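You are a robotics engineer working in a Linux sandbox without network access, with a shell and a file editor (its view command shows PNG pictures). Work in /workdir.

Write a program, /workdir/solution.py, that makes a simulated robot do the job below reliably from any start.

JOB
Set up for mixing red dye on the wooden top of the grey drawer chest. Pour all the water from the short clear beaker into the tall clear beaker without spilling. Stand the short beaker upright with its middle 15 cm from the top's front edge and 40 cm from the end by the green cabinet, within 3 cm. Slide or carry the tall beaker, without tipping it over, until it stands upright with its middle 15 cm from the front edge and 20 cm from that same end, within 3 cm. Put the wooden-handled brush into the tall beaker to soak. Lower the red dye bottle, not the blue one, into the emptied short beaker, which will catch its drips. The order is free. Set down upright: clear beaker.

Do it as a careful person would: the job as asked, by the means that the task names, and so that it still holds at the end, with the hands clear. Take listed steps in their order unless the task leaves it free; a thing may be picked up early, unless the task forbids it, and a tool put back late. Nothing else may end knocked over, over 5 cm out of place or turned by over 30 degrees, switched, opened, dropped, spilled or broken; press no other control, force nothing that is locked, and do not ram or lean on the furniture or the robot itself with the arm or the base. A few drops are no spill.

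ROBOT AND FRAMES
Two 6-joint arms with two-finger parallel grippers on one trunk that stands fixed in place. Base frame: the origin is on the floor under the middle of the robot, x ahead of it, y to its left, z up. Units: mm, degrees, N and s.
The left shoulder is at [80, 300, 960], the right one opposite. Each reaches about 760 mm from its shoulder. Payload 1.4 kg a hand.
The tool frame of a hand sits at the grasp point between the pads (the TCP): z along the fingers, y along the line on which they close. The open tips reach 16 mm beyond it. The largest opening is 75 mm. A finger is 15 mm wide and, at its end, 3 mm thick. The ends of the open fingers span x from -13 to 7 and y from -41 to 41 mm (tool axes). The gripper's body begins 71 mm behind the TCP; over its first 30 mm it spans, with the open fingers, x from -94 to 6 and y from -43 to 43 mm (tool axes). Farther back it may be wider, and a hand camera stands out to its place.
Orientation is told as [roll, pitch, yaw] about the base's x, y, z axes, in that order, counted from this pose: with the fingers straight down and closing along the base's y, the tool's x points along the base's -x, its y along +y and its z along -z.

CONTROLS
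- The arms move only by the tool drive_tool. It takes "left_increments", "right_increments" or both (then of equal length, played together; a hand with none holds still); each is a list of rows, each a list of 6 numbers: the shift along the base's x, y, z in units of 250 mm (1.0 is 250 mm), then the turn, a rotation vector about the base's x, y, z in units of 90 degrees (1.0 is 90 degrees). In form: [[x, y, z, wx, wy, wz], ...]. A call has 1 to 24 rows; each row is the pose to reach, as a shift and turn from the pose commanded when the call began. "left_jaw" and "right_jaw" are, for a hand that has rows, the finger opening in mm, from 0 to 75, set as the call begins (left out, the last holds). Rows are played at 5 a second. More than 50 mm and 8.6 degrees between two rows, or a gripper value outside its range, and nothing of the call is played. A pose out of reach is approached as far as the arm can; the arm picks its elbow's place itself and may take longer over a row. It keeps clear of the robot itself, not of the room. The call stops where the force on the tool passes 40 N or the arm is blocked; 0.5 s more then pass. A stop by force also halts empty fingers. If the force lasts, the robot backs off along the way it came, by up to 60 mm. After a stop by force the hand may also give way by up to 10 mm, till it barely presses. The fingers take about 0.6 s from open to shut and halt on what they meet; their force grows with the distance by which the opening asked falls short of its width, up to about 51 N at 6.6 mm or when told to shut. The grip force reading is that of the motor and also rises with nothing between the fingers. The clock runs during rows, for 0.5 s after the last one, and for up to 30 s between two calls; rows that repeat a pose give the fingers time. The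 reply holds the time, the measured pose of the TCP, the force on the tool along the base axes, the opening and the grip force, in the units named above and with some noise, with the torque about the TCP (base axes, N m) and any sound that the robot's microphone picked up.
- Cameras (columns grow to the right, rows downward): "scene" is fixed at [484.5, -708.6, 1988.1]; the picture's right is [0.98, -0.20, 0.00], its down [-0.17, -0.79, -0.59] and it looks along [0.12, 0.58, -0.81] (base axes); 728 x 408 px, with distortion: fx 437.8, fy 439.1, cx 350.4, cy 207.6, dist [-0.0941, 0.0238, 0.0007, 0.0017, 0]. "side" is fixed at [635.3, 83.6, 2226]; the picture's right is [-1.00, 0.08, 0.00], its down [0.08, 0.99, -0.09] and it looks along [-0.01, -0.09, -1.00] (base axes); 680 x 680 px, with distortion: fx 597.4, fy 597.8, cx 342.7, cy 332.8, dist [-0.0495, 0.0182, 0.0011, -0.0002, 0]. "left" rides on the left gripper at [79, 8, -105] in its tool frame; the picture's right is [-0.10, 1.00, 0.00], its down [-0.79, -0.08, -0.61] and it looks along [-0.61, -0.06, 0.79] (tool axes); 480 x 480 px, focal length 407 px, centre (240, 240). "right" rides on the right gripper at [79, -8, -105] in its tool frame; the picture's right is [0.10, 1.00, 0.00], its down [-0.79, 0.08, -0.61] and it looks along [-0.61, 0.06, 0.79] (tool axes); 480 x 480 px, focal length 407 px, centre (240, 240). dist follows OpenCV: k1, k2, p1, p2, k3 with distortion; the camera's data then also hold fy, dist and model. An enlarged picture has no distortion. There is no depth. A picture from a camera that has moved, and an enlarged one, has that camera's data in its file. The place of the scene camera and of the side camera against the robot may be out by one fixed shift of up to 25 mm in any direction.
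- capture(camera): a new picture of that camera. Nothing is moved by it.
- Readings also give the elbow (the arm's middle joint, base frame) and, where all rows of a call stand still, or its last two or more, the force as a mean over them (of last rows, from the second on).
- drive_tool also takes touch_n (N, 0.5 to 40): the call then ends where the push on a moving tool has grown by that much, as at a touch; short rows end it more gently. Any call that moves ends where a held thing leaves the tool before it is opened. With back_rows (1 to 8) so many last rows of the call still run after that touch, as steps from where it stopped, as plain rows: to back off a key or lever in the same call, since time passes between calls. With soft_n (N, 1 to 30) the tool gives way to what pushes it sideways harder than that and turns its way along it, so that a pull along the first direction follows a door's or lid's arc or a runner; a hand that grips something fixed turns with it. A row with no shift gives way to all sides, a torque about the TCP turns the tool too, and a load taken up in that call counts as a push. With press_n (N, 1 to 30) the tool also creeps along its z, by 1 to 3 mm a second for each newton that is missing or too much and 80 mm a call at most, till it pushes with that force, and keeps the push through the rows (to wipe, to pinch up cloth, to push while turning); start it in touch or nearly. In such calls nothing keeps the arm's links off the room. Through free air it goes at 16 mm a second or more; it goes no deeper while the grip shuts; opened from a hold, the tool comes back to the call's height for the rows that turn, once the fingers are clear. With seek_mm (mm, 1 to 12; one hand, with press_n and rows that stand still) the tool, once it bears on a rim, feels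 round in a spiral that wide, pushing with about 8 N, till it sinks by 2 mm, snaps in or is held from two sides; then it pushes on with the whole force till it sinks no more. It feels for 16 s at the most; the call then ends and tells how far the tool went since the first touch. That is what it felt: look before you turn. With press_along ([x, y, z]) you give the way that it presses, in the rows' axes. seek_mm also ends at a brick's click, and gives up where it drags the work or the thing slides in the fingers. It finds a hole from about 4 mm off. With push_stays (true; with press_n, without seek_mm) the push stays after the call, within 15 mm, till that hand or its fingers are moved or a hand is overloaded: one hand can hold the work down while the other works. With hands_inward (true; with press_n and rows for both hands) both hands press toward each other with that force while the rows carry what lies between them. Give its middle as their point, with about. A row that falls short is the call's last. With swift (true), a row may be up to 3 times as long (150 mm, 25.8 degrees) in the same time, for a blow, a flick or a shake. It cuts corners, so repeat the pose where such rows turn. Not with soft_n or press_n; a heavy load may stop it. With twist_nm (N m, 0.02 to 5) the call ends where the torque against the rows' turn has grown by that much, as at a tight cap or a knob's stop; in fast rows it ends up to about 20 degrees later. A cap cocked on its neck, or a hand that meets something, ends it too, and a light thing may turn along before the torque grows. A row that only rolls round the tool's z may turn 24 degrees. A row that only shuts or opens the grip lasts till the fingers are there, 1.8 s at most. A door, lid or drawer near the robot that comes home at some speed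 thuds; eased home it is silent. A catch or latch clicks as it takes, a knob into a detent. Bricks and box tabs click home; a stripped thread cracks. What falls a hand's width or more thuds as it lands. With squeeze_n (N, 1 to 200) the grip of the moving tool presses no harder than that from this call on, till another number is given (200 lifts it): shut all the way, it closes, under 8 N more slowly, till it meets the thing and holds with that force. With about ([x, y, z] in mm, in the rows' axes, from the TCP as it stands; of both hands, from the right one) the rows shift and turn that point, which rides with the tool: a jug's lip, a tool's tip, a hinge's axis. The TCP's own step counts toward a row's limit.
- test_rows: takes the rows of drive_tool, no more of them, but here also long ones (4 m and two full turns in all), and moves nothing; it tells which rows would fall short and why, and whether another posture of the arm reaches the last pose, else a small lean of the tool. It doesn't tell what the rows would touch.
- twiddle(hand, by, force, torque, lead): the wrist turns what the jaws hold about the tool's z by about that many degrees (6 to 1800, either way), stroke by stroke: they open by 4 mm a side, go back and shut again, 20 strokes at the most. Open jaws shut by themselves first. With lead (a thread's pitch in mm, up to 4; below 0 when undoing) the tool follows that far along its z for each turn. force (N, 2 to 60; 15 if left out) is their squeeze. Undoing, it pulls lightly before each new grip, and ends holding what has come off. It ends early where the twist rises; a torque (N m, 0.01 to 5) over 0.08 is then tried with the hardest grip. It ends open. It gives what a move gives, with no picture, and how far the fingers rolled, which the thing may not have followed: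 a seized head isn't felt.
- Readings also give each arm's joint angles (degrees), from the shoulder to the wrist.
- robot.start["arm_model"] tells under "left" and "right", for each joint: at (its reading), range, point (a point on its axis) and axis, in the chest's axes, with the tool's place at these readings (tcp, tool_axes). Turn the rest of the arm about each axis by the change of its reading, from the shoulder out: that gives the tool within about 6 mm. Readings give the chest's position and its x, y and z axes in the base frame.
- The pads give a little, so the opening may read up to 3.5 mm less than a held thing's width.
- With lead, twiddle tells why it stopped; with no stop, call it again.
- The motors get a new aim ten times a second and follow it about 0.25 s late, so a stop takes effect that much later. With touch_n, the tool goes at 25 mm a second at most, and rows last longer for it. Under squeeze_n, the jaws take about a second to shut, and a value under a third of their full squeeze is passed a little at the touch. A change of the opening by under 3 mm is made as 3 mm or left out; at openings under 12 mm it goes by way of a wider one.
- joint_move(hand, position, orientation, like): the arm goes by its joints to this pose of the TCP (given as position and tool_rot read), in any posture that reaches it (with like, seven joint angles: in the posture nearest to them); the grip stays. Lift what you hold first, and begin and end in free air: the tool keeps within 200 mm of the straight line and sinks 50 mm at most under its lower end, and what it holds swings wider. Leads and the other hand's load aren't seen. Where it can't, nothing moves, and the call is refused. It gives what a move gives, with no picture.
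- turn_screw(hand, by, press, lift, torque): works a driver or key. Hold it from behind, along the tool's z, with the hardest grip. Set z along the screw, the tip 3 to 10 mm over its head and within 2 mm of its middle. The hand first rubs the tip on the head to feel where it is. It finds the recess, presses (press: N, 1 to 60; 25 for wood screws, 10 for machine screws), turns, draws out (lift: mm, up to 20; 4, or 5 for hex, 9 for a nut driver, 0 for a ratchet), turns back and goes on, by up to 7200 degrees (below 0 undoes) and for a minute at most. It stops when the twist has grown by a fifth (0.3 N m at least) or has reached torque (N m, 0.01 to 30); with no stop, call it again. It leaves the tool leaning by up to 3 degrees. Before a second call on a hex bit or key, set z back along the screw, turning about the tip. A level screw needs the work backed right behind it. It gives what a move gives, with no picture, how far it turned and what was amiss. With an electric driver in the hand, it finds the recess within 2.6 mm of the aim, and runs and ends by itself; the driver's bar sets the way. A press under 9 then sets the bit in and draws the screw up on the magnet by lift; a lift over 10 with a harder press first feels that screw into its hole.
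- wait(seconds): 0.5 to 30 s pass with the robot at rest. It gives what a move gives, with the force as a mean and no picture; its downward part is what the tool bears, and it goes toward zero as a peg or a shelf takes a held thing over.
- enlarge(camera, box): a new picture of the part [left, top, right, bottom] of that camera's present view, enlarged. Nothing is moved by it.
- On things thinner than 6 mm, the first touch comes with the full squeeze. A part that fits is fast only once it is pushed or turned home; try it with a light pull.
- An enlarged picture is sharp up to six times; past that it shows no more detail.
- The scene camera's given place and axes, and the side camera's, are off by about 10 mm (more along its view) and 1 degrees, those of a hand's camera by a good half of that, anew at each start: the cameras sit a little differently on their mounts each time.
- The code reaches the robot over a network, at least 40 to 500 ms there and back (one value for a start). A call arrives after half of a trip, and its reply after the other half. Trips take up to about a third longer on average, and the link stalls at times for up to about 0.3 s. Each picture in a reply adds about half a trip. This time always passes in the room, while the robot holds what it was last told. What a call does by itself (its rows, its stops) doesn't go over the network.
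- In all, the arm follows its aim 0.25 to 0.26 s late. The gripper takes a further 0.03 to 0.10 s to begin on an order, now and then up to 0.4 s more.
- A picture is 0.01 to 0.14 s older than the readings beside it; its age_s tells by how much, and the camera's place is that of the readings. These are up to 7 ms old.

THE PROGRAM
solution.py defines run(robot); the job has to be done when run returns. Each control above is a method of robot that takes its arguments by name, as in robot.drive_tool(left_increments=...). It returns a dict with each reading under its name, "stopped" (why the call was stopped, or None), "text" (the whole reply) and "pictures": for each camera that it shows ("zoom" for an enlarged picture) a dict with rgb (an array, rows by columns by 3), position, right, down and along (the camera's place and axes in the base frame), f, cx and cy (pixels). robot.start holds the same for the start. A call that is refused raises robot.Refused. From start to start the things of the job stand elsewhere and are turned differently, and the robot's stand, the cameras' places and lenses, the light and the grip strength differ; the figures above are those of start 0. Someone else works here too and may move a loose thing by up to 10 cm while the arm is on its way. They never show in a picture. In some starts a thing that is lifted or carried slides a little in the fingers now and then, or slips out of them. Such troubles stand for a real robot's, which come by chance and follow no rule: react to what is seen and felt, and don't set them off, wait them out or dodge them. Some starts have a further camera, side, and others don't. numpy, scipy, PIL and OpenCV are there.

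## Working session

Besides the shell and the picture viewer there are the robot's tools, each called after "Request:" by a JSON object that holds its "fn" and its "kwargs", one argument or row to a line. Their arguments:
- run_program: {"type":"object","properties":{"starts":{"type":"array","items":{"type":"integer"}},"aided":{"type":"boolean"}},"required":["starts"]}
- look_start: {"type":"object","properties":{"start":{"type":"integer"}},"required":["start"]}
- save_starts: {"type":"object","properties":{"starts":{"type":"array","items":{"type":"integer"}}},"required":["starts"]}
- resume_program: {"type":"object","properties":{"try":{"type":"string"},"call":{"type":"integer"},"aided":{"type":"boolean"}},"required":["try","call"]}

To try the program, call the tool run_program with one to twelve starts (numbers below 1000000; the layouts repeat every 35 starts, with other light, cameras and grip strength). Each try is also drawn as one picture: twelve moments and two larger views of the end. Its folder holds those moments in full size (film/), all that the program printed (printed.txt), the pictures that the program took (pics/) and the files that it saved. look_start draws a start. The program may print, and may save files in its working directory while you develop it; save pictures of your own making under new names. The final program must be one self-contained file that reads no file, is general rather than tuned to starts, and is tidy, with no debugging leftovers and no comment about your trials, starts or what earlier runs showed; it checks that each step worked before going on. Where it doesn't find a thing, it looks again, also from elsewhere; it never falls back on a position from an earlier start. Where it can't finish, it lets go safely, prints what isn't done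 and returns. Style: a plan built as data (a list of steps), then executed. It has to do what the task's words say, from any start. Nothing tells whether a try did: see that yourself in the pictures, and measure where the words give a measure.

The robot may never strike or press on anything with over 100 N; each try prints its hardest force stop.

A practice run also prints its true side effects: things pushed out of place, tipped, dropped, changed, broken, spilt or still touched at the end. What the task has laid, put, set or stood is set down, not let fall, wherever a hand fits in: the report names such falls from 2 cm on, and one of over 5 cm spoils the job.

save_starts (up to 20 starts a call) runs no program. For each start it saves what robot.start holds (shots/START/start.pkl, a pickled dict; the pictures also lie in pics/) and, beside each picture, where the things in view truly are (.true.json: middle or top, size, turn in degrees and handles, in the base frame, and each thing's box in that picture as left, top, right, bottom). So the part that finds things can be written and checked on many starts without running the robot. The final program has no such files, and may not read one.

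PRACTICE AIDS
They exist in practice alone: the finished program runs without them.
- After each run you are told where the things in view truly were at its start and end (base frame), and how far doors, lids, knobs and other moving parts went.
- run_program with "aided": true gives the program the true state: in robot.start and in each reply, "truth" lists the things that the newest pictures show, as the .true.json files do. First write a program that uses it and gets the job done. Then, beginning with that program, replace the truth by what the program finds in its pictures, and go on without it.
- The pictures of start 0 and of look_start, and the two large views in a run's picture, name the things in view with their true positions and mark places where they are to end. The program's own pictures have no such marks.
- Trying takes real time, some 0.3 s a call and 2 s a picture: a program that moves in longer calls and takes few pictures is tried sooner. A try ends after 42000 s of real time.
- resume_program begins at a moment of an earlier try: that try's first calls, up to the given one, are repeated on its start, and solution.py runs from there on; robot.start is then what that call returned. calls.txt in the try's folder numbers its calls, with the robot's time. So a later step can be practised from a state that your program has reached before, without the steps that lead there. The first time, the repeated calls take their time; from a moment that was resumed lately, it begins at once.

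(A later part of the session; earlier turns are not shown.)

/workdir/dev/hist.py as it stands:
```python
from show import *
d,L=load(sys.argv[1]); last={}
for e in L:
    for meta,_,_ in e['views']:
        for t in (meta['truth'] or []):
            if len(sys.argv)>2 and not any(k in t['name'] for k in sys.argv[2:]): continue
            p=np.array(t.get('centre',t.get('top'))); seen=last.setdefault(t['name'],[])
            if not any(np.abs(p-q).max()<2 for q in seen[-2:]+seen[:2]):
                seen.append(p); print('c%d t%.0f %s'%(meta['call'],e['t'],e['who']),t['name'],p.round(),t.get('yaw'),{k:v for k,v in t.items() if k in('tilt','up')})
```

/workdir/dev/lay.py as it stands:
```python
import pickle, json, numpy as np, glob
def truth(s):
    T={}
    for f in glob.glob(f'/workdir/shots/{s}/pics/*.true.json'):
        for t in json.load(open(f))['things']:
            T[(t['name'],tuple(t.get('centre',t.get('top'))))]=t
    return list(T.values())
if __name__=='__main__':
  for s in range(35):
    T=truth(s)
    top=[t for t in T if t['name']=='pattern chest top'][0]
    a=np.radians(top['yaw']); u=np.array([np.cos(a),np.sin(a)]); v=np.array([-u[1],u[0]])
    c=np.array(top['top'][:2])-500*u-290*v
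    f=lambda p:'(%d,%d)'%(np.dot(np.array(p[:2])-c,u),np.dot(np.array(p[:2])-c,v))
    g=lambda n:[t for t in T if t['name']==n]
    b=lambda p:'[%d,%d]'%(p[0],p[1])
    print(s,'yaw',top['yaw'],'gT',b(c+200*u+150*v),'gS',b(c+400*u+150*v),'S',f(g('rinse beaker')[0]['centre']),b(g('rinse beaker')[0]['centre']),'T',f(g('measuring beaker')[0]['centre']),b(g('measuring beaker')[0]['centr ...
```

```bash
cd /workdir; ls -la --time-style=full-iso runs | tail -20; grep -v "^      \|handle" runs/015_start27/log.txt | cut -c1-200 | head -220
```

```text
drwxr-xr-x  2 agent agent 4096 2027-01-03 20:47:16.456538953 +0000 005_start0
drwxr-xr-x  2 agent agent 4096 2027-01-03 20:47:18.956539059 +0000 006_start0
drwxr-xr-x  2 agent agent 4096 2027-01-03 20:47:18.944539058 +0000 007_start15
drwxr-xr-x  2 agent agent 4096 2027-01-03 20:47:29.664539510 +0000 008_start14
drwxr-xr-x  2 agent agent 4096 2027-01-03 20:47:29.452539502 +0000 008_start21
drwxr-xr-x  2 agent agent 4096 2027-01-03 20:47:29.556539506 +0000 008_start24
drwxr-xr-x  2 agent agent 4096 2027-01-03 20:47:39.052539906 +0000 009_start14
drwxr-xr-x  2 agent agent 4096 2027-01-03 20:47:40.832539982 +0000 010_start14
drwxr-xr-x  4 agent agent 4096 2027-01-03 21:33:20.620655541 +0000 011_start0
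drwxr-xr-x  4 agent agent 4096 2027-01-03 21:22:00.356626849 +0000 011_start1
drwxr-xr-x  4 agent agent 4096 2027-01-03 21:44:02.744682625 +0000 011_start12
drwxr-xr-x  4 agent agent 4096 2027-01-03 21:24:24.844632943 +0000 011_start21
drwxr-xr-x  4 agent agent 4096 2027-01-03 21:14:27.424607745 +0000 011_start5
drwxr-xr-x  4 agent agent 4096 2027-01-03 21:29:32.504645920 +0000 011_start8
drwxr-xr-x  4 agent agent 4096 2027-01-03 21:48:07.964692968 +0000 012_start0
drwxr-xr-x  4 agent agent 4096 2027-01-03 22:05:40.280737353 +0000 014_start0
drwxr-xr-x  4 agent agent 4096 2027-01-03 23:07:30.532893845 +0000 015_start27
drwxr-xr-x  4 agent agent 4096 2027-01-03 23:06:42.608891824 +0000 015_start29
drwxr-xr-x  4 agent agent 4096 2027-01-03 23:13:06.864908031 +0000 015_start5
drwxr-xr-x  4 agent agent 4096 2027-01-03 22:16:22.272764431 +0000 015_start9
    0 tie_to_fingers fingers m 0.87/1.97 [3.2, -1.1, -11.5, 0.3, -0.6, -0.2]
    1 tie_to_fingers fingers m 0.90/2.00 [-6.2, 0.2, 4.2, -0.1, 0.4, 0.1]
    2 find_top top m 0.84/0.87 [76.4, -151.8, 2.8, 0.3, 0.9, -0.2]
    3 find_top top m 0.84/0.87 [-0.4, 0.3, 0.8, -0.1, 0.1, -0.0]
    4 find_top top m 0.86/1.00 [73.4, -157.4, 4.1, 0.1, -0.1, 0.0]
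    5 find_top top m 0.86/1.00 [0.0, 0.3, 0.3, -0.1, 0.0, 0.0]
Plan: pour the water and stand the short beaker at its place; put the red bottle into the short beaker; stand the tall beaker at its place; put the brush into the tall beaker
== pour the water and stand the short beaker at its place: right pitch 55 cost 19
    16 sight short beaker m 0.71/0.92 [4.5, 8.5, 4.0, 0.1, -0.9, 0.0]
  realign [4.1 8.5]
== pour the water and stand the short beaker at its place: right pitch 55 cost 17
  settle right t36 c18 [591, -155, 1056] err [1, 1, 0, 0, 0, 0] lead [5, -1, -1, 0, 0, -1] w 38.0
    17 sight short beaker m 0.61/0.47 [1.7, -4.8, -1.1, 0.2, -0.3, -0.0]
  settle right t42 c23 [600, -158, 1018] err [0, 0, 0, 0, 0, 0] lead [2, -1, -2, 0, 0, 0] w 38.0
  set_jaw right t44 c24 [600, -158, 1019] err [0, 0, 1, 0, 0, 1] lead [0, 0, 0, 0, 0, 0] w 6.2
  settle right t50 c28 [601, -158, 1056] err [1, 0, 3, 0, -1, 0] lead [4, 3, 34, 2, -6, 0] w 6.2
    18 check_hold short beaker m 0.63/0.68 [10.9, 4.4, 2.6, 2.0, -0.2, -8.8]
  hold: lean 2.9 w 6.2 tcp in thing [ -5.9 -36.   93.6] err [1, 0, 3, 0, -1, 0]
  settle right t64 c35 [581, -448, 1104] err [2, 0, -4, 0, 0, 0] lead [3, 2, 22, 0, -4, 0] w 6.0
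    19 check_hold short beaker m 0.62/0.70 [3.7, 2.4, 0.3, 0.2, -0.1, -3.3]
  hold: lean 0.1 w 6.0 tcp in thing [ -9.6 -38.2  93.4] err [2, 0, -4, 0, 0, 0]
    20 check_load short beaker m 0.67/1.07 [2.0, 6.2, -0.7, 1.1, 1.7, 1.4]
  realign [-3.4 -5.4]
  settle right t70 c40 [573, -435, 1142] err [1, 0, 2, 0, 0, 0] lead [0, 1, 30, -2, -5, 0] w 6.0
  settle right t72 c41 [573, -408, 1167] err [1, 1, -2, 0, 1, 0] lead [0, 1, 30, -2, -5, 0] w 6.0
    25 check_hold short beaker m 0.64/0.66 [-0.6, -1.5, 1.5, -1.1, -1.9, 0.6]
  hold: lean 31.6 w 6.0 tcp in thing [ -7.6 -37.   93.6] err [1, 1, -2, 0, 1, 0]
  settle right t77 c44 [574, -385, 1175] err [0, 0, -2, -1, 0, 0] lead [-4, 0, 25, -1, -4, 0] w 6.0
    26 check_hold short beaker m 0.63/0.68 [-0.7, -0.2, 0.2, -0.1, -1.9, -2.1]
  hold: lean 45.6 w 6.0 tcp in thing [ -7.  -36.7  93.6] err [0, 0, -2, -1, 0, 0]
  settle right t81 c46 [578, -366, 1178] err [2, 0, 0, 0, 0, 0] lead [-4, 0, 25, -1, -4, 0] w 6.0
  settle right t85 c48 [576, -346, 1183] err [1, 0, 4, -1, -1, 0] lead [-7, 1, 18, -1, -3, 0] w 6.0
  settle right t89 c50 [573, -325, 1184] err [-2, 0, 5, 0, -1, 0] lead [-2, 3, 4, 0, -1, 0] w 5.8
    27 check_hold short beaker m 0.64/0.68 [0.1, 0.2, -0.3, -0.1, 3.0, -0.2]
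  hold: lean 90.4 w 5.8 tcp in thing [ -7.2 -37.1  93.3] err [-2, 0, 5, 0, -1, 0]
  settle right t92 c52 [575, -305, 1185] err [0, -1, 3, 0, -1, 0] lead [-2, 3, 4, 0, -1, 0] w 5.8
    28 check_hold short beaker m 0.58/0.74 [0.8, 3.1, -0.5, 1.4, 5.7, 3.9]
  hold: lean 102.4 w 5.8 tcp in thing [ -4.3 -35.7  91.7] err [0, -1, 3, 0, -1, 0]
  settle right t113 c59 [526, -57, 1048] err [-2, -1, 2, -1, 1, 1] lead [-2, 3, 4, 0, -1, 0] w 5.8
    29 check_hold short beaker m 0.67/0.68 [-0.9, -1.3, -3.0, -3.7, 3.3, -0.6]
  hold: lean 6.1 w 5.8 tcp in thing [ -6.5 -36.2  93.4] err [-2, -1, 2, -1, 1, 1]
    30 check_load short beaker m 0.72/0.95 [-1.5, -2.2, -6.5, -1.3, 1.8, -1.1]
  realign [0.1 1.3]
  settle right t119 c64 [524, -56, 1050] err [-1, 1, 0, 0, 0, 0] lead [-1, 2, 13, 2, -2, 0] w 5.8
  settle right t121 c65 [525, -56, 1031] err [-1, 0, 1, 0, 0, 0] lead [-1, 2, 13, 2, -2, 0] w 5.8
  unload right t124 c67 [525, -56, 1019] err [-1, 0, 0, 0, 0, 0] lead [0, 0, 0, 0, 0, 0] w 5.8
  set_jaw right t126 c68 [526, -56, 1020] err [0, 1, 1, 0, 0, 0] lead [0, 0, 0, 0, 0, 0] w 37.8
== put the red bottle into the short beaker: left pitch 65 cost 13
    46 sight red bottle m 0.79/0.69 [-3.5, -5.1, -2.5, 0.5, 0.8, 0.0]
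  realign [-3.  -5.4]
== put the red bottle into the short beaker: left pitch 65 cost 13
  settle left t147 c78 [632, 132, 1046] err [0, -1, 0, 0, 0, 0] lead [3, -3, -3, 0, 0, 0] w 56.0
    47 sight red bottle m 0.81/0.62 [4.2, -1.5, 1.6, -0.1, -0.7, 0.0]
  settle left t151 c81 [665, 120, 1042] err [1, 0, 0, 0, 0, 0] lead [2, -2, -5, 0, 1, 0] w 56.0
  set_jaw left t153 c82 [665, 120, 1042] err [2, -1, 0, 0, 0, 0] lead [0, 0, 0, 0, 0, 0] w 25.2
  settle left t159 c87 [663, 120, 1081] err [-1, 0, 4, 0, -1, 0] lead [-1, 1, 42, -2, -6, 0] w 25.2
    48 check_hold red bottle m 0.74/0.54 [5.7, -3.5, 2.4, -3.9, -5.6, 0.1]
  hold: lean 7.0 w 25.2 tcp in thing [ -4.3  -0.3 120.8] err [-1, 0, 4, 0, -1, 0]
  settle left t168 c91 [504, -24, 1155] err [-1, -2, 1, 0, 0, 0] lead [-2, 1, 32, -3, -4, 0] w 25.2
    49 check_hold red bottle m 0.62/0.56 [-3.4, 3.3, -0.8, -0.2, -1.4, 3.6]
  hold: lean 1.5 w 25.2 tcp in thing [  1.6   0.2 121.6] err [-1, -2, 1, 0, 0, 0]
    50 check_load red bottle m 0.45/1.60 [-7.7, 1.0, -0.6, 4.3, 4.4, 0.9]
  realign [3.3 3.2]
  settle left t173 c96 [511, -23, 1152] err [0, -1, -1, 0, 0, 0] lead [0, 2, 33, -3, -4, 0] w 25.2
  settle left t180 c99 [509, -20, 1057] err [-2, 1, 1, 0, 0, 0] lead [3, 2, 32, -3, -4, 0] w 25.2
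  unload left t184 c101 [512, -25, 1047] err [0, 0, 0, 0, 0, 0] lead [0, 0, 0, 0, 0, 0] w 25.2
  set_jaw left t186 c102 [512, -24, 1047] err [0, 0, 0, 0, 0, 0] lead [0, 0, 0, 0, 0, 0] w 56.2
== stand the tall beaker at its place: right pitch 70 cost 49
    65 sight tall beaker m 0.73/0.61 [7.0, 0.1, 7.3, -0.6, -2.1, 0.0]
  realign [5.2 0.7]
== stand the tall beaker at its place: right pitch 70 cost 51
  settle right t205 c111 [580, -350, 1105] err [0, 1, -1, 0, 0, 0] lead [0, 0, 0, 0, 0, 0] w 40.8
    66 sight tall beaker m 0.68/0.21 [-0.2, -3.2, -1.1, -0.6, 1.3, -0.0]
  settle right t212 c117 [590, -354, 1074] err [0, 0, -4, 0, 1, 0] lead [-2, 1, 3, 0, -1, 0] w 40.8
  set_jaw right t214 c118 [590, -353, 1074] err [0, 1, -4, 0, 0, 0] lead [0, 0, 0, 0, 0, 0] w 5.8
  settle right t218 c120 [590, -354, 1110] err [0, 0, -3, 0, 1, 0] lead [6, 0, 21, 0, -4, 0] w 5.7
    67 check_hold tall beaker m 0.73/0.29 [11.8, 0.6, 5.0, 0.2, -2.1, -3.5]
  hold: lean 2.4 w 5.7 tcp in thing [ -6.4 -47.3 146.1] err [0, 0, -3, 0, 1, 0]
  settle right t231 c125 [537, 132, 1100] err [0, 0, -1, -1, 0, 0] lead [1, 4, 35, 4, -4, 0] w 5.7
    68 check_hold tall beaker m 0.69/0.28 [-0.3, -1.5, -0.6, -0.7, -1.2, -0.1]
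  hold: lean 2.0 w 5.7 tcp in thing [ -4.6 -47.7 145.8] err [0, 0, -1, -1, 0, 0]
    69 check_load tall beaker m 0.48/1.20 [5.6, -4.5, -4.0, 0.1, 1.8, -1.9]
  realign [-7.9  4.7]
  settle right t235 c129 [533, 138, 1101] err [2, 0, 0, -1, 0, 0] lead [1, 4, 35, 4, -4, 0] w 5.7
  settle right t237 c130 [532, 138, 1081] err [1, 0, 0, -1, 0, 0] lead [1, 4, 35, 4, -4, 0] w 5.7
  unload right t241 c132 [532, 138, 1077] err [0, 0, 0, 0, 0, 0] lead [0, 0, 0, 0, 0, 0] w 5.7
  set_jaw right t244 c133 [532, 138, 1077] err [0, 0, 0, 0, 0, 0] lead [0, 0, 0, 0, 0, 0] w 39.7
== put the brush into the tall beaker: left pitch 75 cost 13
    83 sight brush m 0.78/1.00 [-2.2, -12.1, 0.0, 0.1, -1.0, -0.3]
  realign [ -2.4 -12.1]
== put the brush into the tall beaker: left pitch 70 cost 14
  settle left t268 c144 [399, 7, 969] err [1, 0, 1, 0, 0, 0] lead [-1, 1, 3, 1, 0, 0] w 44.2
    84 sight brush m 0.13/0.13 [-0.4, 1.1, -0.1, 0.4, -0.4, 1.4]
Setback: the hand's camera does not see the brush where it stood
Plan: set the brush aside; put the brush into the tall beaker
== set the brush aside: right pitch 105 cost 15
    101 sight brush m 0.75/1.00 [4.3, 10.7, 4.6, 0.3, 0.1, 0.1]
  realign [ 4.4 10.7]
== set the brush aside: right pitch 105 cost 15
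  settle right t295 c156 [420, -130, 974] err [0, 0, 0, 0, 0, 0] lead [1, 3, -6, -1, 0, 0] w 43.7
    102 sight brush m 0.81/0.73 [-0.0, -1.8, -1.3, 0.8, 0.3, 0.0]
  settle right t303 c162 [426, -124, 939] err [1, -1, 2, 0, 0, 0] lead [-3, 2, -13, 0, 2, 0] w 43.6
  set_jaw right t304 c163 [420, -123, 938] err [-5, 0, 0, 1, 1, 0] lead [0, 0, 0, 0, 0, 0] w 17.2
  settle right t309 c166 [425, -124, 972] err [0, 0, 0, 0, 0, 0] lead [6, -1, 18, 0, -3, 0] w 17.2
    103 check_hold brush m 0.84/0.76 [0.6, 2.7, -6.2, -1.8, 0.6, -0.3]
  hold: lean 91.0 w 17.2 tcp in thing [-12.4  -0.3  75.2] err [0, 0, 0, 0, 0, 0]
  settle right t320 c171 [445, -208, 974] err [0, 0, -2, 0, 0, 0] lead [5, -2, 10, 0, 2, -1] w 17.1
    104 check_hold brush m 0.89/0.77 [-0.2, 1.0, -0.7, 1.6, 0.0, 0.4]
  hold: lean 91.4 w 17.1 tcp in thing [-12.6  -0.4  75.8] err [0, 0, -2, 0, 0, 0]
    105 check_load brush m 0.51/0.95 [1.8, 5.0, 1.4, -4.5, -1.5, -0.5]
  realign [-1.5 -6. ]
  settle right t324 c175 [445, -213, 972] err [1, 1, 0, 0, 0, -1] lead [5, -2, 10, 0, 2, -1] w 17.1
  settle right t326 c176 [446, -214, 951] err [2, 0, 1, 0, 0, -1] lead [5, -2, 10, 0, 2, -1] w 17.1
  unload right t330 c178 [442, -213, 938] err [-1, 0, 1, 1, -3, 0] lead [0, 0, 0, 0, 0, 0] w 17.1
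  set_jaw right t332 c179 [446, -212, 940] err [4, 1, 3, 1, -4, 0] lead [0, 0, 0, 0, 0, 0] w 44.0
== put the brush into the tall beaker: right pitch 95 cost 13
    119 sight brush m 0.84/1.00 [-1.6, 4.5, -0.8, 2.1, 0.9, 1.0]
  realign [-2.1  4.2]
== put the brush into the tall beaker: right pitch 100 cost 14
  settle right t352 c189 [478, -284, 967] err [1, 1, 1, 0, 0, 0] lead [4, -3, 10, 0, 2, 0] w 44.1
    120 sight brush m 0.88/0.11 [-1.1, -4.5, 4.4, -0.7, -0.2, 0.1]
  settle right t358 c193 [478, -293, 938] err [0, 1, 1, 0, 0, 0] lead [1, -6, 8, -1, 3, 0] w 44.0
  set_jaw right t360 c194 [483, -293, 937] err [4, 1, 1, 0, -1, 0] lead [0, 0, 0, 0, 0, 0] w 17.1
  settle right t362 c195 [476, -295, 969] err [-3, -1, -2, 0, 0, 0] lead [0, 0, 0, 0, 0, 0] w 17.1
    121 check_hold brush m 0.46/0.08 [-0.1, -1.2, -3.8, -2.6, 2.8, 0.4]
  hold: lean 90.4 w 17.1 tcp in thing [ -9.2   0.2 164.8] err [-3, -1, -2, 0, 0, 0]
  settle right t376 c201 [506, 177, 1252] err [0, 0, 3, 0, 0, 0] lead [5, 5, 6, 0, -1, 1] w 17.1
    122 check_hold brush m 0.72/0.10 [14.8, 16.3, 4.7, 8.0, -7.6, 1.6]
  hold: lean 11.4 w 17.1 tcp in thing [-18.    0.4 165.1] err [0, 0, 3, 0, 0, 0]
    123 check_load brush m 0.14/1.28 [-10.0, -10.8, 0.6, -0.2, 1.0, -0.2]
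  settle right t380 c205 [503, 172, 1246] err [2, 1, 0, 0, 0, 0] lead [5, 5, 6, 0, -1, 1] w 17.1
  settle right t388 c208 [488, 153, 1104] err [0, -1, -2, 0, 0, 0] lead [0, 1, 9, 0, 0, 1] w 17.1
  unload right t391 c210 [487, 152, 1098] err [0, -1, 1, 1, -1, -1] lead [0, 0, 0, 0, 0, 0] w 17.1
  set_jaw right t393 c211 [487, 152, 1098] err [0, -2, 1, 1, -1, -1] lead [0, 0, 0, 0, 0, 0] w 44.0
Plan: stand the tall beaker at its place
== stand the tall beaker at its place: left pitch 37 cost 34
    140 sight tall beaker m 0.72/0.58 [4.6, -3.0, -1.1, 0.2, 0.9, 0.0]
  realign [ 5.5 -3.2]
== stand the tall beaker at its place: left pitch 37 cost 34
Setback: the left arm finds no free way
Plan: stand the tall beaker at its place
== stand the tall beaker at its place: left pitch 37 cost 34
    154 sight tall beaker m 0.72/0.56 [0.0, -0.7, -2.0, -0.2, 0.7, 0.0]
  realign [ 0.6 -0.5]
== stand the tall beaker at its place: left pitch 37 cost 34
Setback: the left arm finds no free way
Plan: stand the tall beaker at its place
== stand the tall beaker at its place: left pitch 37 cost 34
    168 sight tall beaker m 0.72/0.56 [-1.7, 1.0, -1.7, 0.3, 1.4, 0.0]
  realign [-0.4  0.7]
== stand the tall beaker at its place: left pitch 37 cost 34
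Setback: the left arm finds no free way
Plan: stand the tall beaker at its place
== stand the tall beaker at its place: left pitch 37 cost 34
    182 sight tall beaker m 0.74/0.56 [3.2, -2.5, -2.4, 0.1, 1.1, 0.0]
  realign [ 4.2 -2.6]
== stand the tall beaker at its place: left pitch 37 cost 34
Setback: the left arm finds no free way
Plan: stand the tall beaker at its place
== stand the tall beaker at its place: left pitch 37 cost 34
    196 sight tall beaker m 0.73/0.56 [-0.8, 0.3, -3.2, -0.1, 0.7, 0.0]
  realign [-0.2  0.4]
== stand the tall beaker at its place: left pitch 37 cost 34
Setback: the left arm finds no free way
Plan: stand the tall beaker at its place
== stand the tall beaker at its place: left pitch 37 cost 34
    210 sight tall beaker m 0.70/0.55 [-3.6, 2.1, -1.8, -0.4, 0.8, 0.0]
  realign [-2.9  2.4]
== stand the tall beaker at its place: left pitch 37 cost 34
Setback: the left arm finds no free way
Plan: stand the tall beaker at its place
== stand the tall beaker at its place: left pitch 37 cost 34
    224 sight tall beaker m 0.74/0.56 [0.5, -1.2, -2.5, 0.1, 0.1, 0.0]
  realign [ 0.5 -1.3]
== stand the tall beaker at its place: left pitch 37 cost 34
Setback: the left arm finds no free way
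Plan: stand the tall beaker at its place
== stand the tall beaker at its place: left pitch 37 cost 34
    238 sight tall beaker m 0.73/0.56 [-2.5, 0.6, -1.2, 0.7, 1.1, 0.0]
  realign [-1.5  0. ]
== stand the tall beaker at its place: left pitch 37 cost 34
Setback: the left arm finds no free way
Plan: stand the tall beaker at its place
== stand the tall beaker at its place: left pitch 37 cost 34
    252 sight tall beaker m 0.74/0.56 [3.7, -1.9, -2.5, 0.1, 1.1, 0.0]
  realign [ 4.7 -2. ]
== stand the tall beaker at its place: left pitch 37 cost 34
Setback: the left arm finds no free way
Plan: stand the tall beaker at its place
== stand the tall beaker at its place: left pitch 37 cost 34
    266 sight tall beaker m 0.73/0.56 [-0.6, 0.3, -2.7, -0.1, 0.9, 0.0]
  realign [0.2 0.4]
== stand the tall beaker at its place: left pitch 37 cost 34
Setback: the left arm finds no free way
Plan: stand the tall beaker at its place
== stand the tall beaker at its place: left pitch 37 cost 34
    280 sight tall beaker m 0.74/0.56 [-2.5, 0.1, -3.0, 0.1, 1.0, 0.0]
  realign [-1.7  0. ]
== stand the tall beaker at its place: left pitch 37 cost 34
Setback: the left arm finds no free way
Plan: stand the tall beaker at its place
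== stand the tall beaker at its place: left pitch 37 cost 34
    294 sight tall beaker m 0.75/0.56 [0.3, -0.1, -2.7, 0.1, 1.1, 0.0]
  realign [ 1.3 -0.2]
== stand the tall beaker at its place: left pitch 37 cost 34
Setback: the left arm finds no free way
Not done: stand the tall beaker at its place
END {'tall ': [219.0, 125.0], 'short': [397.0, 147.0], 'red b': [397.0, 148.0], 'blue ': [163.0, 432.0], 'brush': [219.0, 125.0]} [325, 665.7]
```

View /workdir/start0/pics/000_scene.png

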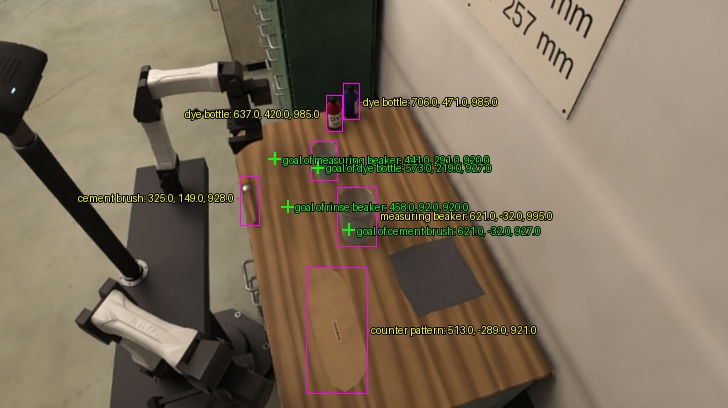

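```bash
cd /workdir; ls runs/015_start27 runs/015_start27/film; ls runs/*.png 2>/dev/null| tail -3; cat dev/base.py dev/feas.py; cd dev; export OMP_NUM_THREADS=1 OPENBLAS_NUM_THREADS=1; python3 show.py 015_start27 120 121 122 123 102 103 104
```

```text
runs/015_start27:
calls.txt
film
film.png
log.pkl
log.txt
pics
printed.txt
solution.py

runs/015_start27/film:
00_0s.png
01_30s.png
02_62s.png
03_89s.png
04_118s.png
05_150s.png
06_201s.png
07_251s.png
08_324s.png
09_415s.png
10_557s.png
11_666s.png
from scipy import ndimage, optimize
import sys,glob,json,pickle,time
sys.path.insert(0,'/workdir/dev')
from lay import truth
exec(''.join(open(f).read() for f in sorted(glob.glob('/workdir/src/[0-9]*.py'))))
BLUEPOS={}
def scene_from_truth(T,blue=None):
    top=[t for t in T if t['name']=='pattern chest top'][0]
    TOP=shift(*top['top'])@turn('z',top['yaw'])@shift(-530.,-320.,0.)
    g=lambda n:[t for t in T if t['name']==n]
    th={TALL:standing(*g('measuring beaker')[0]['centre'][:2]),SHORT:standing(*g('rinse beaker')[0]['centre'][:2])}
    d=g('dye bottle'); th[RED]=standing(*d[0]['centre'][:2])
    if len(d)>1: th[BLUE]=standing(*d[1]['centre'][:2])
    elif blue is not None: th[BLUE]=standing(*blue)
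    b=g('cement brush')[0]; a=np.radians(b['yaw'])
    th[BRUSH]=lying(BRUSH,b['centre'][0]+94*np.cos(a),b['centre'][1]+94*np.sin(a),b['yaw']+180)
    return Scene(TOP,th)
def start(s): return pickle.load(open(f'/workdir/shots/{s}/start.pkl','rb'))
def draw(img,view,shape,pose,col=(0,255,0),s=1):
    eye=transform(inverse(pose),[view.pose[:3,3]])
    m,r,i,shown,tint=shape.outline(eye)
    a=view.pixels(transform(pose[None],m-r*.3))[0][0]; b=view.pixels(transform(pose[None],m+r*.3))[0][0]
    shown=np.broadcast_to(shown,(1,len(a)))[0]
    for p,q,k in zip(a,b,shown):
        if k and np.abs(p).max()<5000: cv2.line(img,tuple(((p+.5)*s*16-8).astype(int).tolist()),tuple(((q+.5)*s*16-8).astype(int).tolist()),col,1,cv2.LINE_AA,4)
def bgr(pic):
    rgb=pic['rgb']
    if 'dist' in pic:
        K=lambda fy:np.array([[pic['f'],0,pic['cx']],[0,fy,pic['cy']],[0,0,1]])
        rgb=cv2.undistort(rgb,K(pic['fy']),np.array(pic['dist']),None,K(pic['f']))
    return np.ascontiguousarray(rgb[...,::-1])
from base import *
S=pickle.load(open('/workdir/dev/scenes.pkl','rb'))
for s in eval(sys.argv[1]):
    t=time.time(); sc=Scene(*S[s]); plan=make_plan(sc); line='%2d %3.0fs'%(s,time.time()-t)
    for st in plan:
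        w=choose_way(sc,st); line+=' | %s%s %s %2.0f° %3.0f'%(st.name[:3],'' if st.aside is None else str(st.aside[:2,3].astype(int)),w.side[0],lean(w.grip@FINGERS_DOWN),w.cost); sc=st.outcome(sc)
    print(line,'OPEN' if open_steps(sc) else '',flush=True)
```

View /workdir/v/show.png

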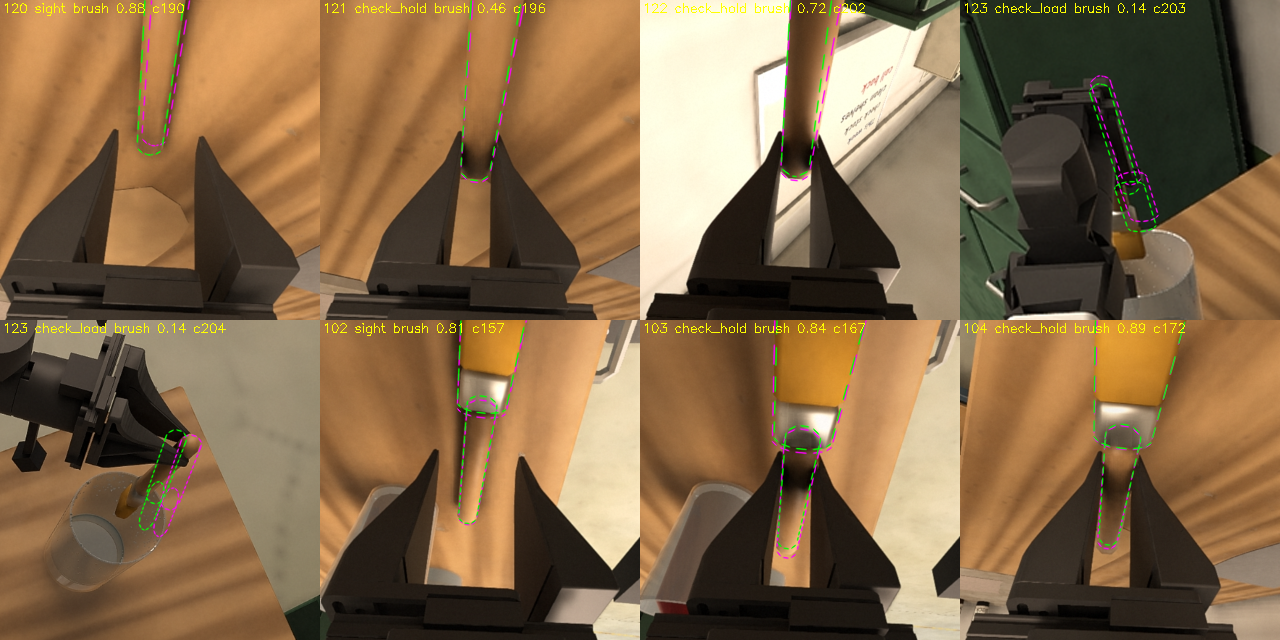

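View /workdir/runs/015_start27/film.png

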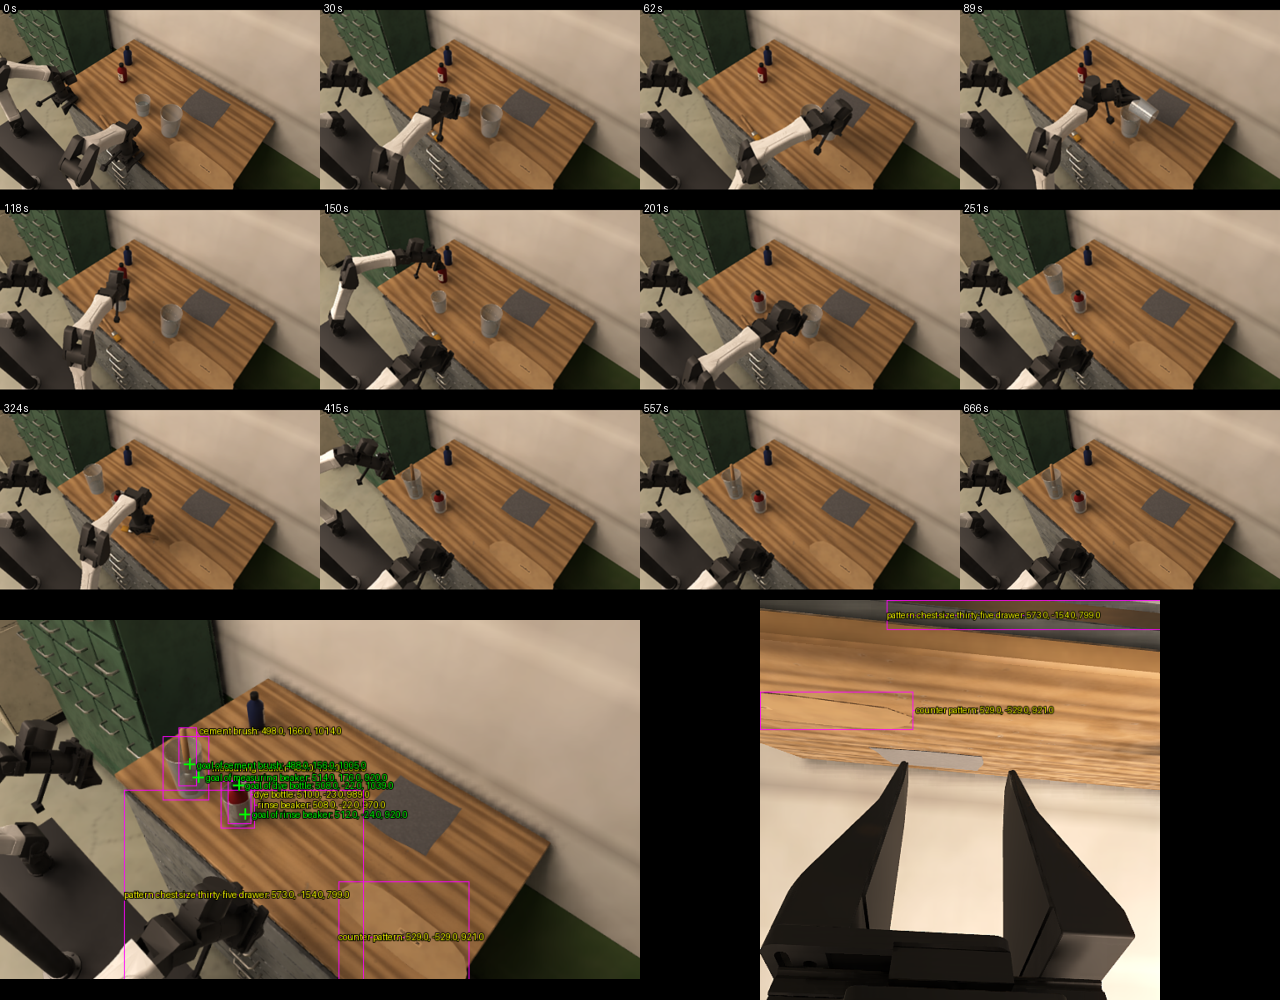

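```bash
cd /workdir; for s in 5 29; do echo "#### $s"; grep -v "^      \|handle" runs/015_start$s/log.txt | cut -c1-170 | grep -B4 -A2 "unload" | head -70; done; cd dev; python3 hist.py 015_start5 rinse measuring | head -30;  python3 hist.py 015_start29 rinse measuring | head -30
```

```text
#### 5
    20 check_load brush m 0.64/0.86 [2.4, -9.5, 0.4, 0.1, 0.6, 0.5]
  realign [-2.6  9.6]
  settle right t74 c38 [492, -324, 970] err [-1, 1, 0, 0, 0, 0] lead [-2, 2, 20, 2, -1, 0] w 17.2
  settle right t76 c39 [493, -325, 952] err [0, 1, 2, 0, 0, 0] lead [-2, 2, 20, 2, -1, 0] w 16.9
  unload right t80 c41 [495, -323, 935] err [0, 0, 0, 0, 0, -1] lead [0, 0, 0, 0, 0, 0] w 16.9
  set_jaw right t82 c42 [501, -325, 937] err [6, -2, 2, -1, -2, -1] lead [0, 0, 0, 0, 0, 0] w 44.0
== stand the tall beaker at its place: right pitch 67 cost 28
--
    57 check_load tall beaker m 0.71/1.31 [5.4, 1.7, -6.3, -1.2, -0.8, 1.2]
  realign [-4.3 -3.3]
  settle right t182 c97 [545, 120, 1111] err [-1, 0, 2, 0, 0, 0] lead [-2, 1, 20, 2, -1, 0] w 4.2
  settle right t185 c99 [545, 120, 1088] err [0, 0, -1, 0, 0, 0] lead [-1, 1, 25, 2, -2, 0] w 4.2
  unload right t189 c101 [548, 123, 1075] err [0, 0, 1, 0, 0, 0] lead [0, 0, 0, 0, 0, 0] w 4.2
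  set_jaw right t192 c102 [547, 123, 1076] err [0, 1, 1, 0, 0, 0] lead [0, 0, 0, 0, 0, 0] w 40.0
== pour the water and stand the short beaker at its place: left pitch 61 cost 20
--
    86 check_load short beaker m 0.57/1.65 [-9.1, 3.2, -10.9, 0.9, 10.0, -0.3]
  realign [ 0.3 -2.7]
  settle left t295 c161 [503, -73, 1059] err [0, 0, 1, 0, 0, 0] lead [0, 3, 19, -1, -2, 0] w 3.7
  settle left t297 c162 [502, -71, 1036] err [-1, 2, 0, 0, 0, 0] lead [0, 3, 19, -1, -2, 0] w 3.7
  unload left t301 c164 [506, -76, 1031] err [0, 0, 0, 0, 0, 0] lead [0, 0, 0, 0, 0, 0] w 3.7
  set_jaw left t303 c165 [506, -76, 1031] err [0, 0, 0, 0, 0, 0] lead [0, 0, 0, 0, 0, 0] w 37.8
== put the red bottle into the short beaker: left pitch 80 cost 14
--
    106 check_load red bottle m 0.57/1.74 [3.5, -3.4, -7.5, -2.7, -0.3, 0.2]
  realign [-3.2  0.8]
  settle left t358 c195 [532, -42, 1159] err [0, -1, 1, 0, 0, 0] lead [-4, 5, 42, -3, -6, 0] w 24.9
  settle left t366 c199 [531, -40, 1063] err [-1, 1, 1, 0, 0, 0] lead [2, 2, 32, -2, -4, 0] w 24.9
  unload left t370 c201 [534, -45, 1054] err [0, -1, 0, 0, 0, 0] lead [0, 0, 0, 0, 0, 0] w 24.9
  set_jaw left t373 c202 [534, -44, 1054] err [0, -1, 1, 0, 0, 0] lead [0, 0, 0, 0, 0, 0] w 55.9
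== put the brush into the tall beaker: right pitch 95 cost 15
--
    129 check_load brush m 0.73/1.68 [-6.9, -9.0, 4.5, -1.5, 0.6, -1.6]
  realign [5.2 9.7]
  settle right t423 c231 [523, -240, 959] err [0, -1, 2, -1, 0, 0] lead [0, -1, 22, 0, -3, 0] w 17.2
  settle right t428 c234 [524, -239, 938] err [0, 0, 3, 0, -1, 0] lead [1, 2, 16, 0, -3, 1] w 17.2
  unload right t432 c236 [525, -240, 938] err [0, 0, 1, 0, 1, 0] lead [0, 0, 0, 0, 0, 0] w 17.2
  set_jaw right t433 c237 [533, -242, 941] err [8, -3, 4, 0, -1, 0] lead [0, 0, 0, 0, 0, 0] w 44.0
Plan: put the brush into the tall beaker
--
    151 check_load brush m 0.74/1.70 [-8.2, -8.3, 14.1, -5.9, 2.9, -2.5]
  realign [5.3 8.6]
  settle right t482 c266 [525, -238, 958] err [0, -2, 0, -1, 0, -1] lead [1, 0, 10, 0, -2, 0] w 16.9
  settle right t489 c271 [525, -238, 941] err [1, -1, 4, 0, -1, 0] lead [-2, 3, -1, 1, 0, 0] w 16.9
  unload right t492 c273 [526, -240, 941] err [0, -1, 1, 0, 0, 0] lead [0, 0, 0, 0, 0, 0] w 16.9
  set_jaw right t495 c274 [526, -240, 942] err [1, -1, 1, 0, 0, 0] lead [0, 0, 0, 0, 0, 0] w 44.0
Plan: put the brush into the tall beaker
--
   !! [302, 549.0] None ['right hand out of reach, approached as far as the arm can: row 6 (row 6: the arm is stretched; short by 3.0 mm and 3.0 degrees)']
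   !! [303, 550.0] None ['right hand out of reach, approached as far as the arm can: row 1 (row 1: the arm is stretched; short by 13.0 mm and 5.0 degrees)']
  settle right t550 c303 [500, 156, 1245] err [0, 0, 0, 0, 0, 0] lead [-3, -6, 28, 1, -1, -2] w 16.9
  settle right t558 c306 [491, 147, 1095] err [0, 1, 1, 0, 0, 0] lead [-5, -10, 27, 1, -1, -2] w 16.9
  unload right t563 c308 [496, 161, 1095] err [2, 6, 1, 1, -2, 2] lead [0, 0, 0, 0, 0, 0] w 16.9
  set_jaw right t565 c309 [496, 162, 1086] err [2, 7, -8, 1, -1, 2] lead [0, 0, 0, 0, 0, 0] w 44.0
Plan: stand the tall beaker at its place
#### 29
    20 check_load brush m 0.77/1.02 [1.4, 0.6, -1.6, 1.8, 0.7, -0.7]
  realign [-1.  -0.2]
  settle right t67 c33 [461, -348, 984] err [0, 0, 0, 0, 0, 0] lead [3, -3, 5, 0, -1, 0] w 16.6
  settle right t68 c34 [462, -348, 961] err [0, 0, -3, 0, 0, 0] lead [3, -3, 5, 0, -1, 0] w 16.6
  unload right t72 c36 [461, -346, 950] err [0, 0, 0, 0, 0, 0] lead [0, 0, 0, 0, 0, 0] w 16.6
  set_jaw right t74 c37 [461, -347, 950] err [0, 0, 0, 0, 0, 0] lead [0, 0, 0, 0, 0, 0] w 43.6
== set the red bottle aside: left pitch 65 cost 13
--
    39 check_load red bottle m 0.50/1.73 [-0.2, -4.9, -5.3, -0.7, 8.4, -0.7]
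  realign [-8.1  4.3]
  settle left t120 c67 [449, 251, 1078] err [0, 0, -1, 0, 0, 0] lead [4, 0, 25, -1, -5, 0] w 25.1
  settle left t122 c68 [448, 251, 1060] err [-1, 0, 2, 0, 0, 0] lead [4, 0, 25, -1, -5, 0] w 25.1
  unload left t125 c70 [451, 250, 1047] err [0, 0, 0, 0, 0, 0] lead [0, 0, 0, 0, 0, 0] w 25.1
  set_jaw left t127 c71 [451, 250, 1047] err [0, -1, 0, 0, 0, 0] lead [0, 0, 0, 0, 0, 0] w 56.1
== stand the tall beaker at its place: right pitch 64 cost 23
--
    58 check_load tall beaker m 0.47/1.15 [17.0, -12.1, -0.2, -2.4, 1.9, 0.7]
  realign [-19.6   8.9]
  settle right t173 c98 [532, 112, 1105] err [-1, 0, 1, 0, 0, 0] lead [-5, 2, 26, 2, -3, 0] w 3.9
  settle right t179 c103 [533, 113, 1086] err [0, 1, 3, 1, -1, 0] lead [-5, 0, 15, 0, -1, 1] w 3.9
  unload right t182 c105 [538, 116, 1086] err [0, 0, 1, 0, 0, 0] lead [0, 0, 0, 0, 0, 0] w 3.9
  set_jaw right t184 c106 [540, 115, 1086] err [2, -1, 1, 1, 0, 0] lead [0, 0, 0, 0, 0, 0] w 39.9
Setback: the tall beaker did not end at its place
--
    82 check_load tall beaker m 0.74/1.50 [-2.9, 0.4, -10.9, -2.3, 1.5, 0.5]
  realign [ 1.3 -2.8]
  settle left t225 c131 [498, 90, 1094] err [-1, -1, 0, -1, 0, 0] lead [1, -2, 4, -1, 0, 0] w 5.2
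  settle left t227 c132 [498, 90, 1072] err [-1, -1, -1, 0, 0, 0] lead [1, -2, 4, -1, 0, 0] w 5.2
  unload left t230 c134 [496, 91, 1059] err [0, 0, 0, 0, 0, 0] lead [0, 0, 0, 0, 0, 0] w 5.2
  set_jaw left t232 c135 [496, 92, 1060] err [0, 0, 1, 0, 0, 0] lead [0, 0, 0, 0, 0, 0] w 40.2
== pour the water and stand the short beaker at its place: right pitch 73 cost 31
--
  hold: lean 19.6 w 3.3 tcp in thing [ -8.1 -40.1  95.1] err [0, -1, -1, 0, 0, 0]
    111 check_load short beaker m 0.27/1.16 [-2.3, -6.4, -3.8, -2.2, 1.5, -0.5]
  settle right t317 c186 [529, -90, 1046] err [0, 0, 0, 0, 0, 0] lead [2, 1, 13, 0, -1, 0] w 3.3
  settle right t323 c191 [535, -87, 1038] err [6, 3, 13, 1, -2, 0] lead [-3, -1, 2, -1, 1, 0] w 3.3
  unload right t326 c193 [544, -82, 1037] err [2, 0, 1, 0, -1, 0] lead [0, 0, 0, 0, 0, 0] w 3.3
  set_jaw right t329 c194 [544, -83, 1038] err [2, 0, 2, 0, -1, 0] lead [0, 0, 0, 0, 0, 0] w 38.2
== put the red bottle into the short beaker: left pitch 65 cost 13
--
    136 check_load red bottle m 0.47/1.60 [-0.3, -1.5, -3.1, -3.3, 7.7, -0.8]
  realign [-7.5 -1.7]
  settle left t369 c222 [449, 249, 1078] err [0, -1, -2, 0, 0, 0] lead [2, 0, 14, 0, -4, 0] w 25.1
  settle left t371 c223 [449, 249, 1059] err [0, -1, 1, 0, 0, 0] lead [2, 0, 14, 0, -4, 0] w 25.1
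  unload left t374 c225 [451, 249, 1050] err [0, 0, 0, 0, 0, 0] lead [0, 0, 0, 0, 0, 0] w 25.1
  set_jaw left t376 c226 [451, 249, 1049] err [0, 0, 0, 0, 0, 0] lead [0, 0, 0, 0, 0, 0] w 56.1
Plan: put the red bottle into the short beaker; put the brush into the tall beaker
--
    199 check_load red bottle m 0.46/1.80 [-1.2, -11.6, -2.7, 6.2, 3.3, -0.8]
  realign [-2.1 18. ]
  settle left t475 c293 [459, 270, 1077] err [0, 0, -1, 0, 0, 0] lead [1, 0, 15, -1, -3, 0] w 24.8
  settle left t477 c294 [459, 270, 1060] err [0, 0, 3, 0, 0, 0] lead [1, 0, 15, -1, -3, 0] w 24.8
  unload left t481 c296 [462, 269, 1050] err [1, 0, 0, 0, 0, 0] lead [0, 0, 0, 0, 0, 0] w 24.8
  set_jaw left t482 c297 [462, 269, 1050] err [1, 0, 0, 0, 0, 0] lead [0, 0, 0, 0, 0, 0] w 55.8
Plan: put the red bottle into the short beaker; put the brush into the tall beaker
--
    224 check_load red bottle m 0.49/1.61 [0.9, -0.6, -2.2, -2.4, 6.8, 1.3]
  realign [-7.9 -1.9]
  settle left t522 c326 [449, 250, 1078] err [-1, 0, 0, 0, 0, 0] lead [1, 0, 15, -1, -3, 0] w 24.8
  settle left t524 c327 [449, 250, 1059] err [-1, 1, 2, 0, 0, 0] lead [1, 0, 15, -1, -3, 0] w 24.8
  unload left t527 c329 [452, 250, 1050] err [0, 0, 0, 0, 0, 0] lead [0, 0, 0, 0, 0, 0] w 24.8
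  set_jaw left t529 c330 [452, 249, 1050] err [0, 0, 0, 0, 0, 0] lead [0, 0, 0, 0, 0, 0] w 55.8
Plan: put the red bottle into the short beaker; put the brush into the tall beaker
--
    249 check_load red bottle m 0.49/1.56 [-1.2, -0.7, -3.2, -3.4, 6.3, 0.4]
  realign [-5.1 -2.7]
  settle left t571 c360 [452, 250, 1078] err [0, 0, -1, 0, 0, 0] lead [1, -1, 14, 0, -3, 0] w 24.9
  settle left t573 c361 [451, 249, 1059] err [-1, 0, 2, 0, 0, 0] lead [1, -1, 14, 0, -3, 0] w 24.9
  unload left t576 c363 [455, 249, 1049] err [0, 0, 0, 0, 0, 0] lead [0, 0, 0, 0, 0, 0] w 24.9
  set_jaw left t578 c364 [456, 249, 1050] err [1, -1, 1, 0, 0, 0] lead [0, 0, 0, 0, 0, 0] w 55.9
c2 t4 tie_to_fingers rinse beaker [604. -28. 970.] -155.0 {'tilt': 0}
c2 t4 tie_to_fingers measuring beaker [ 601. -157.  995.] 99.0 {'tilt': 0}
c64 t120 check_hold measuring beaker [ 614. -149. 1026.] 80.0 {'tilt': 6}
c67 t126 search measuring beaker [ 584. -203.  995.] 73.0 {'tilt': 0}
c84 t160 check_hold measuring beaker [ 599. -195. 1030.] 53.0 {'tilt': 5}
c91 t174 check_hold measuring beaker [ 515.  163. 1027.] 89.0 {'tilt': 1}
c105 t199 search measuring beaker [513. 166. 995.] 87.0 {'tilt': 0}
c126 t233 check_hold rinse beaker [ 618.  -36. 1002.] 175.0 {'tilt': 4}
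c129 t238 check_hold rinse beaker [ 489.   52. 1055.] -154.0 {'tilt': 14}
c136 t248 check_hold rinse beaker [ 489.   69. 1097.] -165.0 {'tilt': 33}
c138 t252 check_hold rinse beaker [ 490.   76. 1111.] -172.0 {'tilt': 46}
c145 t265 check_hold rinse beaker [ 490.   95. 1140.] 160.0 {'tilt': 90}
c148 t272 check_hold rinse beaker [ 492.  108. 1155.] 151.0 {'tilt': 104}
c155 t287 check_hold rinse beaker [521. -36. 990.] 178.0 {'tilt': 10}
c168 t310 search rinse beaker [535. -40. 970.] 177.0 {'tilt': 0}
c205 t380 search rinse beaker [537. -42. 970.] 177.0 {'tilt': 0}
c312 t572 search measuring beaker [480. 145. 995.] 99.0 {'tilt': 0}
c2 t5 tie_to_fingers rinse beaker [ 629. -130.  970.] -91.0 {'tilt': 0}
c2 t5 tie_to_fingers measuring beaker [ 676. -282.  995.] 93.0 {'tilt': 0}
c88 t154 check_hold measuring beaker [ 699. -278. 1029.] 71.0 {'tilt': 5}
c94 t167 check_hold measuring beaker [ 524.  131. 1013.] 113.0 {'tilt': 3}
c109 t191 search measuring beaker [517. 158. 995.] 107.0 {'tilt': 0}
c124 t217 check_hold measuring beaker [ 527.  158. 1033.] 96.0 {'tilt': 3}
c128 t221 check_hold measuring beaker [ 509.  139. 1022.] 98.0 {'tilt': 2}
c138 t238 search measuring beaker [508. 137. 995.] 93.0 {'tilt': 0}
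c153 t262 check_hold rinse beaker [ 644. -121. 1007.] -110.0 {'tilt': 3}
c156 t267 check_hold rinse beaker [ 574.   37. 1053.] -100.0 {'tilt': 3}
c162 t275 check_hold rinse beaker [ 560.   65. 1092.] -104.0 {'tilt': 31}
c164 t279 check_hold rinse beaker [ 552.   67. 1108.] -110.0 {'tilt': 46}
c171 t290 check_hold rinse beaker [ 551.   92. 1135.] -148.0 {'tilt': 91}
c175 t298 check_hold rinse beaker [ 544.  103. 1151.] -166.0 {'tilt': 107}
c182 t312 check_hold rinse beaker [510. -59. 994.] -101.0 {'tilt': 2}
c197 t335 search rinse beaker [508. -71. 970.] -85.0 {'tilt': 0}
c389 t616 check_hold rinse beaker [507. -69. 970.] -84.0 {'tilt': 0}
c428 t683 check_hold measuring beaker [509. 135. 995.] 91.0 {'tilt': 0}
c444 t708 search measuring beaker [525. 156. 995.] 85.0 {'tilt': 0}
```

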